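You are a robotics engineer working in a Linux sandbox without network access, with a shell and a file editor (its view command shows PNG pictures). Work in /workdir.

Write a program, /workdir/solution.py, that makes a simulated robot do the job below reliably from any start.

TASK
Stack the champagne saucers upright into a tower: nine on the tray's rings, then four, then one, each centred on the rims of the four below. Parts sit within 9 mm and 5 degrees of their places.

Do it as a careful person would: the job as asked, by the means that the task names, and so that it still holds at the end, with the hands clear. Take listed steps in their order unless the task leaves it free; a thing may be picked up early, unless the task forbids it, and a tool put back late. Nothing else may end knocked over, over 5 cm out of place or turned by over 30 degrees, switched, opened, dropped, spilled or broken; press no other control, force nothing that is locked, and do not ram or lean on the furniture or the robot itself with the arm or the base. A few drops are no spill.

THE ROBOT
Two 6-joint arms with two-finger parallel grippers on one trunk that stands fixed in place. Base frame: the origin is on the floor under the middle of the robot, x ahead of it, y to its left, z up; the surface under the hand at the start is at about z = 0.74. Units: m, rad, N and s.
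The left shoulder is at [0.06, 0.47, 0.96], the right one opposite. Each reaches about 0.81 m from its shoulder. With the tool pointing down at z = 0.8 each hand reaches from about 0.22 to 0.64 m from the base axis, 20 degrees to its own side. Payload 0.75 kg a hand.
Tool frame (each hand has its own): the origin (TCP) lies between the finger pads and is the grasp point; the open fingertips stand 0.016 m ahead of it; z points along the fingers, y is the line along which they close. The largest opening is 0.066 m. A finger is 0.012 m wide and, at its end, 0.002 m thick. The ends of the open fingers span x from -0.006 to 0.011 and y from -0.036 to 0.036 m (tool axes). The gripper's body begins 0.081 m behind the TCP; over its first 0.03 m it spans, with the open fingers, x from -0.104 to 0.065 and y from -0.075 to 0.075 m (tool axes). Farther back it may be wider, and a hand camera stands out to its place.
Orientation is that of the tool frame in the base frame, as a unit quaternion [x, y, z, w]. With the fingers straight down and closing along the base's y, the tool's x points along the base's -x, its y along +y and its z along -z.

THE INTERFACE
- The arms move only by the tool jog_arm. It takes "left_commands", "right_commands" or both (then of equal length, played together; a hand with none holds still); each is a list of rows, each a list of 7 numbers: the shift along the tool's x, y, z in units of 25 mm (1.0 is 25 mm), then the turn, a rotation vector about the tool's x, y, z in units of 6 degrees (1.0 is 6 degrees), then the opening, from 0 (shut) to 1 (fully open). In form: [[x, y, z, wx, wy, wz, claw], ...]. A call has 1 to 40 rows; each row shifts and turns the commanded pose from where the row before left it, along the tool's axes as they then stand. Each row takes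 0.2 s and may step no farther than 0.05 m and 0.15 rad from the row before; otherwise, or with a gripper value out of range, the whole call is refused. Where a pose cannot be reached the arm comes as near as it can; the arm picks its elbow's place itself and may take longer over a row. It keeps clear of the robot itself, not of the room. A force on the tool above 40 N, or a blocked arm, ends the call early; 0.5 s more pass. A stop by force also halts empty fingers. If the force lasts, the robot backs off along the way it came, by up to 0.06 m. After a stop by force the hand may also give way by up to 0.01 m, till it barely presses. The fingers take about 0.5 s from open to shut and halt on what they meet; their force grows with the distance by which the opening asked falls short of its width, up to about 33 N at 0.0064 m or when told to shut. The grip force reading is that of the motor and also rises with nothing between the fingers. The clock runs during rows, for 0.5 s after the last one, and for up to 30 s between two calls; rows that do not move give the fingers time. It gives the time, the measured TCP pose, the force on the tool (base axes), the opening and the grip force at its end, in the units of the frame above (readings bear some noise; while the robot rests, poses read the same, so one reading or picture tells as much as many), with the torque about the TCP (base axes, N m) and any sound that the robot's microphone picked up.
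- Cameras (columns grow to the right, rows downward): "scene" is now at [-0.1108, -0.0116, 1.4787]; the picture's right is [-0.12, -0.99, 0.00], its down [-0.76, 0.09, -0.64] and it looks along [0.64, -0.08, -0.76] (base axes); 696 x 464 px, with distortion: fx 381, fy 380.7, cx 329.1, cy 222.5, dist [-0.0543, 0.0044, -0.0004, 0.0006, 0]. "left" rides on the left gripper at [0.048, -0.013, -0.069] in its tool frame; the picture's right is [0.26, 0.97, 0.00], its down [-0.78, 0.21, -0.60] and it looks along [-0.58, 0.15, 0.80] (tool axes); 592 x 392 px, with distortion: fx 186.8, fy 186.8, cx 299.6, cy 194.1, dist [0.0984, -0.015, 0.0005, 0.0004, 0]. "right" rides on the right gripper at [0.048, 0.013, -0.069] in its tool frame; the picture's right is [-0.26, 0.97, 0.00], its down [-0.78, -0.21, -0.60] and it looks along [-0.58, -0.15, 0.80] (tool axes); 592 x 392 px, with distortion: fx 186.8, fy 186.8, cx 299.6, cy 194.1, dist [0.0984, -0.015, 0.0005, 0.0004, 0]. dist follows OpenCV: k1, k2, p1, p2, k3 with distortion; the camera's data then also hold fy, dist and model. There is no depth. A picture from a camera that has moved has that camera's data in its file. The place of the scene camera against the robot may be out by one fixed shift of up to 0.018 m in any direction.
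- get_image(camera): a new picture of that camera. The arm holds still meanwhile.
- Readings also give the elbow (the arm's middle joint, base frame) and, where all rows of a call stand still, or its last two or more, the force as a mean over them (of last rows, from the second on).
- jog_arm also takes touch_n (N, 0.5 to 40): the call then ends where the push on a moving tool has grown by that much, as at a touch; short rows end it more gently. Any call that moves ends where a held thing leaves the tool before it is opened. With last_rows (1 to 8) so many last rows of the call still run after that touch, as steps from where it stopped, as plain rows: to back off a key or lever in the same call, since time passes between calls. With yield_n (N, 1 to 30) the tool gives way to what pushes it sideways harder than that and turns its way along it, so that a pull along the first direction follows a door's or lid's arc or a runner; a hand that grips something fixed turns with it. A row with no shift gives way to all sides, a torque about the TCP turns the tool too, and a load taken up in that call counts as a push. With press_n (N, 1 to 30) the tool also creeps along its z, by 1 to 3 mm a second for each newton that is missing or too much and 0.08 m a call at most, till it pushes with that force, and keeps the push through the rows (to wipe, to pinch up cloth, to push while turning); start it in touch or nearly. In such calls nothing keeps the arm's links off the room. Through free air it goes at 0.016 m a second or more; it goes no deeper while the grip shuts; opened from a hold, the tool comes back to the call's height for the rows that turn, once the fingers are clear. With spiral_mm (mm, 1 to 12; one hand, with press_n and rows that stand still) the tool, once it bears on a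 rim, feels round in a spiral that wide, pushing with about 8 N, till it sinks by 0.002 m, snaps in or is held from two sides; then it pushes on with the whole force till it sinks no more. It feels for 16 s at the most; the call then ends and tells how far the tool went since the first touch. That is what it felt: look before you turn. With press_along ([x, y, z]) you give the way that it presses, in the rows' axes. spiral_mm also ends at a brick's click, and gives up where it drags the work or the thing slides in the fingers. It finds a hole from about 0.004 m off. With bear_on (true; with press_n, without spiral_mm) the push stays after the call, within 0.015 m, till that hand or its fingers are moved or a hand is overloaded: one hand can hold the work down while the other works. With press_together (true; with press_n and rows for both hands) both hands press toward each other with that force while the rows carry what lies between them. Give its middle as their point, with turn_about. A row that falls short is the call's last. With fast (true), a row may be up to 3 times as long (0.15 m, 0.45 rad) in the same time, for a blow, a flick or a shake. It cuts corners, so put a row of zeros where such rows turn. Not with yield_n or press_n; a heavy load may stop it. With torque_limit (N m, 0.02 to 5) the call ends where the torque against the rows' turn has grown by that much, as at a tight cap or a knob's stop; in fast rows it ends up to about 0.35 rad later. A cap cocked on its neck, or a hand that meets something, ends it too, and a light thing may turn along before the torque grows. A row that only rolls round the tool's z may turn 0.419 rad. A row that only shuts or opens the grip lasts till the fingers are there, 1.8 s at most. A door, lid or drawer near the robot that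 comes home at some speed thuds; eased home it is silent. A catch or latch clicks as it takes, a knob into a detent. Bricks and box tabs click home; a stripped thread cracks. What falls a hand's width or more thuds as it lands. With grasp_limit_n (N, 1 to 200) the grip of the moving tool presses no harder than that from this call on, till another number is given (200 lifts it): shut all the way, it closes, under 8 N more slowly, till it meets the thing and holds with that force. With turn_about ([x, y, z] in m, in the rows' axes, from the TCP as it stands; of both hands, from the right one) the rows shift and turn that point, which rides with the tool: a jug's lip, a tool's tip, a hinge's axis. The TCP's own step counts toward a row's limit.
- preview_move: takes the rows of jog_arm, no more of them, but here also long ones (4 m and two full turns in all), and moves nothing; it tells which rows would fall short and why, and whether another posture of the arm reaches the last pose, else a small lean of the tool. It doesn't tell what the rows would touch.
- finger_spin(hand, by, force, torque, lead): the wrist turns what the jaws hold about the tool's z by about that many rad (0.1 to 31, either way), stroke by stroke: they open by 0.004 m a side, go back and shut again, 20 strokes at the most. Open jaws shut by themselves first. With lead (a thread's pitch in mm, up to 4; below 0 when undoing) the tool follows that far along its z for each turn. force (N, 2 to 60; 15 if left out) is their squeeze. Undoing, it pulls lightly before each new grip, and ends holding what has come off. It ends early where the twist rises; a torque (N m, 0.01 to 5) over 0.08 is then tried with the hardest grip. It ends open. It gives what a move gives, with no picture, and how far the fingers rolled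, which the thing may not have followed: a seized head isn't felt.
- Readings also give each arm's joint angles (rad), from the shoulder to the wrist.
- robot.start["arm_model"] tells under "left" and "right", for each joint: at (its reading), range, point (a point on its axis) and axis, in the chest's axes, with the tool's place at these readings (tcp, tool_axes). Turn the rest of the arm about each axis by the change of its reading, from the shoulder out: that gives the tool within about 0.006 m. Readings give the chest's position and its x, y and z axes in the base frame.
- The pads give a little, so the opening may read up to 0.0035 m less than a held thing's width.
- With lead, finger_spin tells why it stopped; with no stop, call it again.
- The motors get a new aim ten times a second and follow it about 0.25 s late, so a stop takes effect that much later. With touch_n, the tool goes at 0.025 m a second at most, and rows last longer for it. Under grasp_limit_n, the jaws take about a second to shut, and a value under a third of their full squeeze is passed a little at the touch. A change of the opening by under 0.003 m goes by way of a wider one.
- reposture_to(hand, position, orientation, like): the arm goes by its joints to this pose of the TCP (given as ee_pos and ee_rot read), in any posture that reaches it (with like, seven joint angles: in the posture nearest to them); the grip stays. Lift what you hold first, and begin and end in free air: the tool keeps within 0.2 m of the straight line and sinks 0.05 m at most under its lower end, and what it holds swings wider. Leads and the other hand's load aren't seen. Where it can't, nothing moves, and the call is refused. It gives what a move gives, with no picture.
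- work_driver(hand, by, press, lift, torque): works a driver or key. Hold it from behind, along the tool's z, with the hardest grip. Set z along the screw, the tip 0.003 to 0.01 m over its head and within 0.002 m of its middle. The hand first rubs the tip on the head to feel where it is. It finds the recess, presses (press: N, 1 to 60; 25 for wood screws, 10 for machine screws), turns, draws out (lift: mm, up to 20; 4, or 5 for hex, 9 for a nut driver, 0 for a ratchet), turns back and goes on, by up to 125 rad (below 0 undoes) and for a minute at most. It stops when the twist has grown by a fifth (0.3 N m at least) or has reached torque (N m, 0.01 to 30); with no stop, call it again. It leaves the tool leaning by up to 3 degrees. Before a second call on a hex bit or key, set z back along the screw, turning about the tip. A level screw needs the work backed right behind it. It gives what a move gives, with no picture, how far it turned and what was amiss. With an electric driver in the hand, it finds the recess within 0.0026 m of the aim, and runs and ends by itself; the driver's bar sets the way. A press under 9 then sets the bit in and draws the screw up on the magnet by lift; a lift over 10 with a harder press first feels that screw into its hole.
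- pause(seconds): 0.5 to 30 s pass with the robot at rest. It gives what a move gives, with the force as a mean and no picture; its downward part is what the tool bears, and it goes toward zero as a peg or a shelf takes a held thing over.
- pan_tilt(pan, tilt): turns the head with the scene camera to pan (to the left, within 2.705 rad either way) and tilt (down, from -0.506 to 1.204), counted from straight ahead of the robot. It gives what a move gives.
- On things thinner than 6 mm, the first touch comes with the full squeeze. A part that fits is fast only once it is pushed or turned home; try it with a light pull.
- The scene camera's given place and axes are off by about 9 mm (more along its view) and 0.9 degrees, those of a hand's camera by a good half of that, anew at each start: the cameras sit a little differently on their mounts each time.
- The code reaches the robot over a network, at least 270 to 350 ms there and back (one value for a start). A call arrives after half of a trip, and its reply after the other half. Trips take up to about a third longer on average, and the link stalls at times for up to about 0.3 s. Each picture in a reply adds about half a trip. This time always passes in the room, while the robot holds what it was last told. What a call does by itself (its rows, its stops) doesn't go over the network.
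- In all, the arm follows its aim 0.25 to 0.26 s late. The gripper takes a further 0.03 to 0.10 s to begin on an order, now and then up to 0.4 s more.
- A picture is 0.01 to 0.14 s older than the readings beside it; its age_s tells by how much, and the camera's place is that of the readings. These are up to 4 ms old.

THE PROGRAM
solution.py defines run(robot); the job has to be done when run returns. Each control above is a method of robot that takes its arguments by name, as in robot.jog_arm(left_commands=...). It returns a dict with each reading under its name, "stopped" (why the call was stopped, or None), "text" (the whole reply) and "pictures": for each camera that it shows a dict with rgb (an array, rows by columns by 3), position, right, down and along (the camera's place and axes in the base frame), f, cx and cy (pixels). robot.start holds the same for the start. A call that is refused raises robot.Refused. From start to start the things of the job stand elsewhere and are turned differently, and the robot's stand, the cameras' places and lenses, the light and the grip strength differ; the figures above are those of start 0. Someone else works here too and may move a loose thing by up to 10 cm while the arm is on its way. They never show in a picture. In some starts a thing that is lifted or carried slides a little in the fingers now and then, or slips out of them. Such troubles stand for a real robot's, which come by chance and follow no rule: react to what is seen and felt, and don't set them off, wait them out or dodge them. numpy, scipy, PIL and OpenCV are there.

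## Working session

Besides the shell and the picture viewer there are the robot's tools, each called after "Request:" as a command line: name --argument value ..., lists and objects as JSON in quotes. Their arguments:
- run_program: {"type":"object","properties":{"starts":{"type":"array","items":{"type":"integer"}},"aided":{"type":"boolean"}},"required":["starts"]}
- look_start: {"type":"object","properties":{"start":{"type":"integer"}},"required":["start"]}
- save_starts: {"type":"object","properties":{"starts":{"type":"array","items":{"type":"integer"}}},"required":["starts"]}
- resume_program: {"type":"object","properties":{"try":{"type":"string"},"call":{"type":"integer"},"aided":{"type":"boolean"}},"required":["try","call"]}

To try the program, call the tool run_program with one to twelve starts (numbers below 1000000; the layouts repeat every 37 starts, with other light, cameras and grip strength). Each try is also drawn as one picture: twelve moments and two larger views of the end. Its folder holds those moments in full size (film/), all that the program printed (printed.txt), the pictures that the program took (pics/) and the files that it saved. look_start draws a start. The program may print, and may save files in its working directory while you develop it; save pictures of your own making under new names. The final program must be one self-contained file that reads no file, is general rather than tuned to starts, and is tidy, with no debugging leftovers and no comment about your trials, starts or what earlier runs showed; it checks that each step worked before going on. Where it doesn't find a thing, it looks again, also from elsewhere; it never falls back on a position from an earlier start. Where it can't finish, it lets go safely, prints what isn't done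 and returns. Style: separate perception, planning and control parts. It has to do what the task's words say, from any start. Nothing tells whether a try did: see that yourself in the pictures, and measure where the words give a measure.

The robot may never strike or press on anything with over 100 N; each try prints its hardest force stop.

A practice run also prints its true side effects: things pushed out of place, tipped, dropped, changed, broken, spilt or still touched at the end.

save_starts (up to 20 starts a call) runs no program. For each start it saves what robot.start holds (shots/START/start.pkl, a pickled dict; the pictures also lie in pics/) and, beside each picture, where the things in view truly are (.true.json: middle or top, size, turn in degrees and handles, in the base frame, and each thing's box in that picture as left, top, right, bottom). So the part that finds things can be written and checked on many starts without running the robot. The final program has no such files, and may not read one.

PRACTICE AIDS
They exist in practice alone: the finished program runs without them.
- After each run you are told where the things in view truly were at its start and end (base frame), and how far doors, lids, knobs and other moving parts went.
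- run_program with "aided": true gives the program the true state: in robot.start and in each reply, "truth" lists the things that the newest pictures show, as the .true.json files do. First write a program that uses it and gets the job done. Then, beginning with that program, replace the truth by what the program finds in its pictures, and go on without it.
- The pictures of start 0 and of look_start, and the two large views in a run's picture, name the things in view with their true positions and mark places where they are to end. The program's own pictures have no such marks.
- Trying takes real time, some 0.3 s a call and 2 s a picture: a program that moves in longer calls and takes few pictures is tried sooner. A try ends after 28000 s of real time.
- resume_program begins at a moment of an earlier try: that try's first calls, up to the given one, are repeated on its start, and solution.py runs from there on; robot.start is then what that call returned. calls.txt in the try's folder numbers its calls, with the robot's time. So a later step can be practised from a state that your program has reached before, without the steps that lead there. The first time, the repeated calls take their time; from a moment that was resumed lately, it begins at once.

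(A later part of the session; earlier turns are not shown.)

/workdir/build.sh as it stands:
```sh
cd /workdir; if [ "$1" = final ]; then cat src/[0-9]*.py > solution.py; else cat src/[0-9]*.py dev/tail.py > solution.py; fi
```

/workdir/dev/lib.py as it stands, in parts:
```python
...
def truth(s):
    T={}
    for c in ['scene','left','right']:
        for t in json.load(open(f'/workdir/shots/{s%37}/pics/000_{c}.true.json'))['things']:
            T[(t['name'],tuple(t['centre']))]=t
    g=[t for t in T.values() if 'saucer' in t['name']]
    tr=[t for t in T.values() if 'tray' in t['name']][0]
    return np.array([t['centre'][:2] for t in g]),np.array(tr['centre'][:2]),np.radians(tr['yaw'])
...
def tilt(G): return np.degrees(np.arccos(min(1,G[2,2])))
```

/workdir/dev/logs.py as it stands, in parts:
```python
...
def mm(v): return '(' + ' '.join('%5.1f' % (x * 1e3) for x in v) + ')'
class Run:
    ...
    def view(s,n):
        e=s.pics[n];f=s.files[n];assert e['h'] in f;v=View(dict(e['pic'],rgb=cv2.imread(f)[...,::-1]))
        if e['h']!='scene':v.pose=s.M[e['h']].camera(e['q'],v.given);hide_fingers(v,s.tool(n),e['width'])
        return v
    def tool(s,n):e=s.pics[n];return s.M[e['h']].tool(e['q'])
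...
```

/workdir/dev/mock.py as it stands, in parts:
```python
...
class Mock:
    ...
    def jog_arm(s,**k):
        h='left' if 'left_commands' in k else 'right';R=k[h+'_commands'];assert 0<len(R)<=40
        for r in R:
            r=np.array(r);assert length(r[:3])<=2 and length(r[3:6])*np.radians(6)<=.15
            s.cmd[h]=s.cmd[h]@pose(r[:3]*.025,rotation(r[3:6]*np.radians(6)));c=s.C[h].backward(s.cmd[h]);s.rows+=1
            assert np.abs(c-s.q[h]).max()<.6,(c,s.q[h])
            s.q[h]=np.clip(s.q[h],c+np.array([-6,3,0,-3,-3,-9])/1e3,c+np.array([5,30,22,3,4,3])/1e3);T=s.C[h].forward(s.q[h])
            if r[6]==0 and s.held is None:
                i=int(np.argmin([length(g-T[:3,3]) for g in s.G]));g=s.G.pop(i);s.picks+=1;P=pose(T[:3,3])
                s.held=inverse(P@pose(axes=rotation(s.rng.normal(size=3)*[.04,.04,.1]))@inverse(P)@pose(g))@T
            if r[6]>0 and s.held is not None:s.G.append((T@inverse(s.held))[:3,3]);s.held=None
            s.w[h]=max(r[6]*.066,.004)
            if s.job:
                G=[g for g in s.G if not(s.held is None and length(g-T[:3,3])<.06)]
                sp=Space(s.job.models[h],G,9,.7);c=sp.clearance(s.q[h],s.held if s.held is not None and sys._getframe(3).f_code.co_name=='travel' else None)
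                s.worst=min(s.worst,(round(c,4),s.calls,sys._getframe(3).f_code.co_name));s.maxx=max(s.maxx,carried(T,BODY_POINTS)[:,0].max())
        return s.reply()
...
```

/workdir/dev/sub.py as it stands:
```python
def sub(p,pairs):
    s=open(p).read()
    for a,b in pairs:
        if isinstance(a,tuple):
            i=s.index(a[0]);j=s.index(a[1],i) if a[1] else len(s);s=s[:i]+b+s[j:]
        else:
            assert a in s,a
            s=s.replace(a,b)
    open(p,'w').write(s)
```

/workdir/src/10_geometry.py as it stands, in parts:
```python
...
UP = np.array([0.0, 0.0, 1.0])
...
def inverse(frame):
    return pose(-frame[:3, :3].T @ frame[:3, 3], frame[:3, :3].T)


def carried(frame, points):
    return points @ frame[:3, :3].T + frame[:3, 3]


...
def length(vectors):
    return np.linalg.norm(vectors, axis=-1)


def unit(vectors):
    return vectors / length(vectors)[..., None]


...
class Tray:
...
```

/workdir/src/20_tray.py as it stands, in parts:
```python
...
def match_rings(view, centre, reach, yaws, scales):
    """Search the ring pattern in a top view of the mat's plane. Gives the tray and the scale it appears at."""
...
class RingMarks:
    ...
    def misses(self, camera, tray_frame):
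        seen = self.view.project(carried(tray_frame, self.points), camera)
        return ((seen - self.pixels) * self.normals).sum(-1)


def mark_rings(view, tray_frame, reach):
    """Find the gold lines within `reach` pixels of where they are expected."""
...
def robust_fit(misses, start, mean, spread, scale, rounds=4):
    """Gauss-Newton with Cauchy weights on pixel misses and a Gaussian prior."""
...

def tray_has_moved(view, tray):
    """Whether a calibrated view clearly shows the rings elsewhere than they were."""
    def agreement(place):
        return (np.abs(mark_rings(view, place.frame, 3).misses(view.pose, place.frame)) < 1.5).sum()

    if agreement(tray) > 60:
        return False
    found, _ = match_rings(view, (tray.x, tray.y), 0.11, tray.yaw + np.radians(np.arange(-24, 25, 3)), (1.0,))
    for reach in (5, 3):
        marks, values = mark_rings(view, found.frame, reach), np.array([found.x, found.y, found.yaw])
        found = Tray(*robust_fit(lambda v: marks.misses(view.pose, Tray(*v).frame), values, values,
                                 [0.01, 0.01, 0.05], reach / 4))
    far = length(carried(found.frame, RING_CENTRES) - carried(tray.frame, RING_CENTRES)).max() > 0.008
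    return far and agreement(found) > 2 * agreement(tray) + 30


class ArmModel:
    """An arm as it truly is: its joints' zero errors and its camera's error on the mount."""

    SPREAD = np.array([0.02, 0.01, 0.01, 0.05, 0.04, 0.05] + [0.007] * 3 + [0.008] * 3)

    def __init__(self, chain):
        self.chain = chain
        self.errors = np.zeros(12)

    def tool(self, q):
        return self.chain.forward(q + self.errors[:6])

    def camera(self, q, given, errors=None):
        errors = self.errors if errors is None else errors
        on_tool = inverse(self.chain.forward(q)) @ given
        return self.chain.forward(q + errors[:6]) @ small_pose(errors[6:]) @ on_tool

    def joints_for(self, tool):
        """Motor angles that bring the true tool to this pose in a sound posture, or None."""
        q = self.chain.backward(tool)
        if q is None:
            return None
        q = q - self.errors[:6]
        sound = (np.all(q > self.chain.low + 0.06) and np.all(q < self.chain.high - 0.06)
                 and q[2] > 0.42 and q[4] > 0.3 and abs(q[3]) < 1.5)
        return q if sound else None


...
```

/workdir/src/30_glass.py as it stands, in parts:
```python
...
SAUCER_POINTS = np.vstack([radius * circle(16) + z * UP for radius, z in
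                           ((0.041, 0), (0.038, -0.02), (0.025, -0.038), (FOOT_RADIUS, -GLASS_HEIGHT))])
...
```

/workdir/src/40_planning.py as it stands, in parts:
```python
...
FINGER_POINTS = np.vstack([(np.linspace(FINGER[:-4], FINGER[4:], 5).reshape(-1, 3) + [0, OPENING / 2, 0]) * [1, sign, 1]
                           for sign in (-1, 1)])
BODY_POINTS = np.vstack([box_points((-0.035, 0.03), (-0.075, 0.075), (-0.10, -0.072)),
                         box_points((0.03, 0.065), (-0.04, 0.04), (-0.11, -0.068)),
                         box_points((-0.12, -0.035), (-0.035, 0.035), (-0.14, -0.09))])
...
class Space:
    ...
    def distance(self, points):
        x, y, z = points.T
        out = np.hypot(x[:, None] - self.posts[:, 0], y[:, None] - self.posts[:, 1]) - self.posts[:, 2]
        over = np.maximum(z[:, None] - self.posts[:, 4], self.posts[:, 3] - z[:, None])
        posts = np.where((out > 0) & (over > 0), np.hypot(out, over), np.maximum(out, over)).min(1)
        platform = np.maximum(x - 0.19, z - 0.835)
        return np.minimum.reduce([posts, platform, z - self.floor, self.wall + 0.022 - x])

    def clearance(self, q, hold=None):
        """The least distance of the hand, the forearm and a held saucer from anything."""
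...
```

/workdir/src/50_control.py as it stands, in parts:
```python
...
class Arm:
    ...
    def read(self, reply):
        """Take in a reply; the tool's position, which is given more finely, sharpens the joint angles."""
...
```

```bash
cd /workdir && cat > /tmp/p.py <<'E'
exec(open('/workdir/dev/sub.py').read())
sub('/workdir/src/20_tray.py',[
(('''def tray_has_moved''','''class ArmModel'''),'''def ring_agreement(view, tray):
    """How many points of the rings a calibrated view shows, with the tray at or very near this place."""
    for reach in (7, 5, 3):
        marks, values = mark_rings(view, tray.frame, reach), np.array([tray.x, tray.y, tray.yaw])
        tray = Tray(*robust_fit(lambda v: marks.misses(view.pose, Tray(*v).frame), values, values,
                                [0.01, 0.01, 0.05], reach / 4))
    return (np.abs(marks.misses(view.pose, tray.frame)) < 1.5).sum()


def tray_has_moved(view, tray):
    """Whether a calibrated view clearly shows the rings elsewhere than they were."""
    found, _ = match_rings(view, (tray.x, tray.y), 0.11, tray.yaw + np.radians(np.arange(-24, 25, 3)), (1.0,))
    return ring_agreement(view, found) > 2 * ring_agreement(view, tray) + 30


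'''),
])
E
python /tmp/p.py; cat > dev/g4.py <<'E'
exec(open('/workdir/dev/logs.py').read())
rng=np.random.default_rng(0);fa=[];det=[];t=time.time()
for d in sorted(glob.glob('/workdir/runs/01[34]*')):
  R=Run(os.path.basename(d));puts=[e['n'] for e in R.L if e['k']=='put'];a=rng.uniform(0,7);r=rng.uniform(.02,.1)
  T=Tray(R.tray.x+r*np.cos(a),R.tray.y+r*np.sin(a),R.tray.yaw+rng.normal()*.1);D=[]
  for n,e in R.pics.items():
    if 'check_hold' in e['by'] and n<puts[2]:
        v=R.view(n);fa.append(tray_has_moved(v,R.tray))
        if n<puts[0]:D.append(int(tray_has_moved(v,T)))
  det.append(D)
print(len(fa),sum(fa),det,time.time()-t)
E
python dev/g4.py; grep -h -B4 -A1 "put back" tmp/m2.txt tmp/m3.txt | cut -c1-130; tail -n2 tmp/m2.txt tmp/m3.txt | cut -c1-130; cat tmp/m2.txt tmp/m3.txt | grep stacked | sed 's/.*worst (np.float64(\([-0-9.e]*\)), \(.*\)) maxx.*/\1 \2/' | sort -g | head
```

```text
217 0 [[0, 0, 1], [0, 0, 1], [1, 1, 1], [0, 1, 1], [0, 1, 1], [0, 0, 0], [1, 1, 1], [0, 0, 1], [0, 0, 0], [0, 1, 1], [0, 1, 1], [0, 0, 0], [0, 0, 0], [1, 1, 1], [0, 0, 0], [1, 1, 1], [0, 1, 1], [0, 0, 0], [0, 0, 1], [0, 1, 1], [0, 1, 1], [0, 1, 1], [0, 1, 0], [0, 1, 1]] 20.630587816238403
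Looking again: the saucer is no longer where it was
While carrying: the hand has no room at the saucer's place
While carrying: the hand has no room at the saucer's place
While carrying: the hand has no room at the saucer's place
Looking again: the saucer had to be put back
84 stacked 14 err 2.1 moved [0.315 0.1   0.84 ] calls 241 rows 1886 pics 119 worst (np.float64(0.0129), 49, 'rise') maxx 0.639 wal
--
Looking again: the saucer is no longer where it was
While carrying: the hand has no room at the saucer's place
While carrying: the hand has no room at the saucer's place
While carrying: the hand has no room at the saucer's place
Looking again: the saucer had to be put back
132 stacked 14 err 0.9 moved [0.538 0.091 0.84 ] calls 235 rows 1801 pics 119 worst (np.float64(0.0128), 62, 'settle') maxx 0.707 
==> tmp/m2.txt <==
Looking again: the saucer is no longer where it was
145 stacked 14 err 0.9 moved [0.678 0.159 0.84 ] calls 215 rows 1536 pics 108 worst (np.float64(0.0098), 119, 'settle') maxx 0.703

==> tmp/m3.txt <==
Looking again: the saucer is no longer where it was
146 stacked 14 err 1.2 moved [0.542 0.235 0.84 ] calls 219 rows 1762 pics 108 worst (np.float64(0.0158), 63, 'settle') maxx 0.650 
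0.0005 39, 'travel'
0.0038 61, 'settle'
0.0041 142, 'settle'
0.0049 65, 'settle'
0.0051 39, 'travel'
0.006 66, 'travel'
0.0063 66, 'settle'
0.0075 69, 'settle'
0.0081 134, 'travel'
0.0088 36, 'settle'
```

```bash
cd /workdir && grep -h "travel')" tmp/m?.txt | cut -c1-150; cat > dev/g5.py <<'E'
src=open('/workdir/dev/mock.py').read()
src=src.replace("s.worst=min(s.worst,","""(c<.009 and sys._getframe(3).f_code.co_name=='travel') and print(s.calls,round(c,4),'held',s.held is not None,'hand only',round(sp.clearance(s.q[h]),4),T[:3,3],s.q[h],[(round(sp.distance(carried(T,P)).min(),4),carried(T,P)[sp.distance(carried(T,P)).argmin()]) for P in (FINGER_POINTS,BODY_POINTS)+((carried(inverse(s.held),SAUCER_POINTS),) if s.held is not None else ())])
                s.worst=min(s.worst,""")
exec(src)
E
export OMP_NUM_THREADS=1; python dev/g5.py 33 | cut -c1-330
```

```text
33 stacked 14 err 1.0 moved None calls 214 rows 1692 pics 105 worst (np.float64(0.0024), 40, 'travel') maxx 0.628 wall 0.647 25
85 stacked 14 err 1.3 moved [0.602 0.263 0.84 ] calls 220 rows 1782 pics 108 worst (np.float64(0.0051), 39, 'travel') maxx 0.624 wall 0.647 59
70 stacked 14 err 1.6 moved [0.376 0.068 0.84 ] calls 218 rows 1772 pics 108 worst (np.float64(0.0081), 134, 'travel') maxx 0.626 wall 0.647 101
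122 stacked 14 err 1.1 moved [0.473 0.296 0.84 ] calls 218 rows 1794 pics 108 worst (np.float64(0.006), 66, 'travel') maxx 0.608 wall 0.637 25
144 stacked 14 err 1.2 moved [0.288 0.197 0.84 ] calls 218 rows 1765 pics 108 worst (np.float64(0.0005), 39, 'travel') maxx 0.624 wall 0.645 27
40 0.0024 held True hand only 0.05 [ 0.259  -0.4963  0.888 ] [ 0.0581 -0.0712  2.3398 -0.2004  1.2487  2.2114] [(np.float64(0.05), array([ 0.24  , -0.496 ,  0.8819])), (np.float64(0.066), array([ 0.2059, -0.4744,  0.9815])), (np.float64(0.0024), array([ 0.1924, -0.4845,  0.7931]))]
40 0.0034 held True hand only 0.0566 [ 0.2597 -0.4965  0.9051] [ 0.0581 -0.1108  2.3118 -0.198   1.3134  2.1991] [(np.float64(0.0566), array([ 0.2466, -0.4912,  0.8913])), (np.float64(0.0666), array([ 0.2065, -0.4745,  0.9985])), (np.float64(0.0034), array([ 0.1934, -0.4849,  0.8101]))]
40 0.0036 held True hand only 0.0667 [ 0.2598 -0.4967  0.932 ] [ 0.0581 -0.1672  2.2647 -0.1948  1.4133  2.1799] [(np.float64(0.0783), array([ 0.2671, -0.503 ,  0.9133])), (np.float64(0.0667), array([ 0.2065, -0.4746,  1.0252])), (np.float64(0.0036), array([ 0.1936, -0.4851,  0.8369]))]
33 stacked 14 err 1.0 moved None calls 214 rows 1692 pics 105 worst (np.float64(0.0024), 40, 'travel') maxx 0.628 wall 0.647 24
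```

```bash
cd /workdir && cat > dev/g6.py <<'E'
exec(open('/workdir/dev/logs.py').read())
import collections
by_slot=collections.defaultdict(list);by_grip=collections.defaultdict(list)
for d in sorted(glob.glob('/workdir/runs/01[34]*')):
  R=Run(os.path.basename(d));F={e['n']:e for e in R.L if e['k']=='follow'};by={e['n']:e['by'] for e in R.L if 'by' in e}
  for e in R.L:
    if e['k']=='move':g=e['grip']
    if e['k']=='held':hold=e['hold']
    if e['k']=='put' and e['seen'] is not None and length(e['seen']-e['place'])<.02:
        n=max(k for k in by if k<e['n'] and 'set_opening' in by[k]);f=F[n-1];T=R.M[f['h']].tool(f['q']);G=T@inverse(hold)
        miss=e['seen']-e['place'];out=unit((T[:3,3]-e['place'])*[1,1,0]);loc=np.array([miss@out,miss@np.cross(UP,out)*g[1]])
        foot=carried(G,-.1*UP)-e['place']+.1*UP
        by_slot[e['slot']].append(miss[:2]);by_grip[(g[0],g[1],round(np.degrees(g[2])))].append(loc)
        if length(miss)>.004:print(R.n,e['n'],e['slot'],g[:2],round(np.degrees(g[2])),'miss',mm(miss[:2]),'grip frame',mm(loc),'model foot',mm(foot),'tilt %.1f'%tilt(G),'q',f['q'].round(2))
for D in(by_slot,by_grip):
  for k in sorted(D):X=np.array(D[k]);print(k,len(X),'mean',mm(X.mean(0)),'sd',mm(X.std(0)))
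E
python dev/g6.py
```

```text
10 328 (1, -0.5, 0.5) ('left', -1) 20 miss (  1.0   5.7) grip frame ( -3.4   4.6) model foot (  0.7  -1.5   2.5) tilt 0.2 q [-0.83  0.61  1.1   0.08  1.14  0.31]
21 143 (0, 0.0, 1.0) ('left', -1) 20 miss (  3.4  -2.3) grip frame ( -2.8  -3.0) model foot (  1.1  -0.0   1.9) tilt 0.2 q [-1.05  0.75  1.22  0.14  0.7   0.46]
21 248 (0, -1.0, 1.0) ('left', -1) 20 miss (  3.8  -2.7) grip frame ( -2.8  -3.8) model foot (  0.6  -0.9   1.8) tilt 0.2 q [-1.21  0.64  1.43  0.26  0.62  0.08]
33 144 (0, 0.0, 0.0) ('left', -1) 20 miss (  3.1  -7.3) grip frame ( -4.9  -6.2) model foot (  0.3  -1.6   3.1) tilt 0.3 q [-1.19  0.91  0.93 -0.06  0.89  0.87]
34 198 (0, -1.0, 1.0) ('left', -1) 20 miss (  4.1  -1.7) grip frame ( -3.7  -2.4) model foot (  0.3   0.3   1.1) tilt 0.2 q [-1.09  0.69  1.33  0.12  0.7   0.36]
36 121 (0, 0.0, -1.0) ('right', 1) 20 miss (  4.3  -1.3) grip frame ( -3.9  -2.3) model foot (  0.1  -1.2   1.0) tilt 0.3 q [ 0.88  0.53  1.62 -0.3   0.66  0.32]
36 292 (0, 0.0, 1.0) ('left', 1) 20 miss (  2.3  -4.3) grip frame ( -2.5  -4.1) model foot (  0.2  -1.8   2.1) tilt 0.1 q [-0.74  0.6   1.5  -0.13  0.65 -0.18]
55 210 (0, -1.0, -1.0) ('left', -1) 20 miss (  1.8  -4.3) grip frame ( -2.3  -4.0) model foot ( -0.1   1.0  -0.5) tilt 0.3 q [-1.21  0.85  1.   -0.05  0.88  0.56]
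55 231 (0, -1.0, -1.0) ('left', -1) 20 miss (  1.7  -6.0) grip frame ( -1.3  -6.1) model foot (  0.2  -0.6   0.7) tilt 0.1 q [-1.26  0.85  1.04  0.14  0.8   0.31]
55 250 (0, -1.0, -1.0) ('left', -1) 20 miss ( -0.4  -4.0) grip frame (  0.7  -4.0) model foot ( -1.2  -1.4   1.2) tilt 0.4 q [-1.25  0.87  0.98  0.05  0.87  0.36]
60 140 (0, 0.0, 0.0) ('left', -1) 20 miss (  2.7  -3.3) grip frame ( -1.8  -3.9) model foot ( -1.1  -0.7   1.4) tilt 0.1 q [-1.09  0.74  1.21  0.07  0.79  0.18]
60 201 (0, -1.0, -1.0) ('left', -1) 20 miss (  2.0  -5.0) grip frame ( -1.9  -5.0) model foot (  0.7  -0.8   0.9) tilt 0.1 q [-1.28  0.85  1.02  0.12  0.86  0.23]
62 326 (2, 0.0, 0.0) ('right', 1) 20 miss ( -0.2  -4.7) grip frame ( -2.2   4.2) model foot ( -0.3  -0.1   1.4) tilt 0.3 q [ 0.94  0.34  1.19 -0.09  1.4  -0.13]
(0, -1.0, -1.0) 27 mean (  0.1  -1.0) sd (  1.3   2.1)
(0, -1.0, 0.0) 25 mean (  0.5  -0.6) sd (  1.3   1.4)
(0, -1.0, 1.0) 28 mean (  0.2  -0.2) sd (  1.9   1.2)
(0, 0.0, -1.0) 27 mean ( -0.2  -0.2) sd (  1.8   1.1)
(0, 0.0, 0.0) 25 mean (  0.1  -0.8) sd (  1.5   1.7)
(0, 0.0, 1.0) 27 mean (  0.5  -0.3) sd (  1.6   1.3)
(0, 1.0, -1.0) 27 mean (  0.0   0.0) sd (  1.4   1.2)
(0, 1.0, 0.0) 24 mean ( -0.4   0.2) sd (  1.2   1.1)
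(0, 1.0, 1.0) 27 mean (  0.1   0.1) sd (  1.2   1.1)
(1, -0.5, -0.5) 24 mean ( -0.1  -0.0) sd (  0.8   0.8)
(1, -0.5, 0.5) 24 mean (  0.4   0.2) sd (  0.9   1.4)
(1, 0.5, -0.5) 24 mean (  0.2   0.1) sd (  0.9   0.8)
(1, 0.5, 0.5) 24 mean (  0.1  -0.3) sd (  0.8   1.0)
(2, 0.0, 0.0) 24 mean (  0.1  -0.1) sd (  0.8   1.2)
('left', -1, 10) 1 mean ( -1.1  -2.3) sd (  0.0   0.0)
('left', -1, 20) 133 mean ( -0.3  -0.7) sd (  1.4   1.6)
('left', -1, 30) 13 mean ( -0.2  -0.2) sd (  0.5   1.4)
('left', -1, 38) 6 mean ( -0.2  -0.9) sd (  0.9   0.9)
('left', -1, 45) 3 mean ( -0.3   1.4) sd (  0.5   1.5)
('left', -1, 52) 1 mean (  1.3   1.4) sd (  0.0   0.0)
('left', 1, 20) 2 mean ( -1.4  -1.2) sd (  1.2   3.0)
('left', 1, 30) 1 mean (  1.0  -1.7) sd (  0.0   0.0)
('left', 1, 38) 1 mean (  1.3   1.1) sd (  0.0   0.0)
('right', -1, 20) 8 mean (  0.1  -0.6) sd (  1.3   1.8)
('right', -1, 38) 1 mean ( -1.5  -2.5) sd (  0.0   0.0)
('right', 1, 10) 13 mean ( -0.3  -0.2) sd (  1.8   1.4)
('right', 1, 20) 151 mean (  0.1   0.0) sd (  1.2   1.1)
('right', 1, 30) 19 mean ( -0.1  -0.6) sd (  0.8   1.0)
('right', 1, 38) 2 mean ( -0.2  -0.5) sd (  0.9   0.1)
('right', 1, 45) 2 mean ( -0.2   1.1) sd (  0.7   0.7)
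```

```bash
cd /workdir && python - <<'E'
exec(open('/workdir/dev/lib.py').read())
import re
W={}
for n in range(37):
    r=[t['centre'] for c in ('scene','left','right') for t in json.load(open(f'/workdir/shots/{n}/pics/000_{c}.true.json'))['things'] if 'switch' in t['name']]
    m=truth(n)[0][:,0].max();W[n]=.65 if m<.612 else .7 if m<.665 else .75
    print(n,m,W[n],r[0][0] if r else None,end=' | ')
print()
L=[]
for f in range(4):
  for l in open(f'tmp/m{f}.txt'):
    m=re.match(r'(\d+) stacked.*moved (.*) calls.*maxx ([\d.]+) wall ([\d.]+)',l)
    if m:L.append((round(W[int(m[1])%37]-float(m[3]),3),m[1],m[2],m[4]))
print(sorted(L)[:14])
E
```

```text
0 0.684 0.75 0.734 | 1 0.638 0.7 0.684 | 2 0.64 0.7 0.684 | 3 0.656 0.7 0.684 | 4 0.69 0.75 None | 5 0.683 0.75 0.734 | 6 0.657 0.7 None | 7 0.638 0.7 0.684 | 8 0.645 0.7 0.684 | 9 0.699 0.75 None | 10 0.609 0.65 None | 11 0.589 0.65 0.634 | 12 0.642 0.7 0.684 | 13 0.64 0.7 None | 14 0.64 0.7 0.684 | 15 0.633 0.7 None | 16 0.635 0.7 None | 17 0.65 0.7 0.684 | 18 0.66 0.7 0.684 | 19 0.629 0.7 0.684 | 20 0.658 0.7 None | 21 0.686 0.75 0.734 | 22 0.636 0.7 0.684 | 23 0.631 0.7 None | 24 0.692 0.75 None | 25 0.644 0.7 0.684 | 26 0.659 0.7 0.684 | 27 0.631 0.7 0.684 | 28 0.616 0.7 0.684 | 29 0.694 0.75 None | 30 0.659 0.7 None | 31 0.685 0.75 0.734 | 32 0.651 0.7 0.684 | 33 0.598 0.65 0.634 | 34 0.681 0.75 None | 35 0.629 0.7 0.684 | 36 0.687 0.75 0.734 | 
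[(-0.011, '57', '[ 0.67  -0.035  0.84 ]', '0.717'), (-0.008, '92', '[ 0.686 -0.424  0.84 ]', '0.735'), (0.007, '67', '[ 0.681 -0.384  0.84 ]', '0.729'), (0.008, '10', 'None', '0.656'), (0.011, '84', '[0.315 0.1   0.84 ]', '0.657'), (0.012, '121', '[ 0.451 -0.182  0.84 ]', '0.660'), (0.016, '55', '[ 0.496 -0.312  0.84 ]', '0.710'), (0.017, '47', '[0.258 0.336 0.84 ]', '0.657'), (0.017, '54', '[ 0.333 -0.428  0.84 ]', '0.698'), (0.017, '91', '[ 0.486 -0.408  0.84 ]', '0.698'), (0.018, '80', '[0.53  0.399 0.84 ]', '0.703'), (0.019, '128', '[0.252 0.195 0.84 ]', '0.700'), (0.019, '129', '[0.291 0.153 0.84 ]', '0.707'), (0.019, '18', 'None', '0.706')]
```

```bash
cd /workdir && sh build.sh && python -c "import solution"
```

```text
(no output)
```

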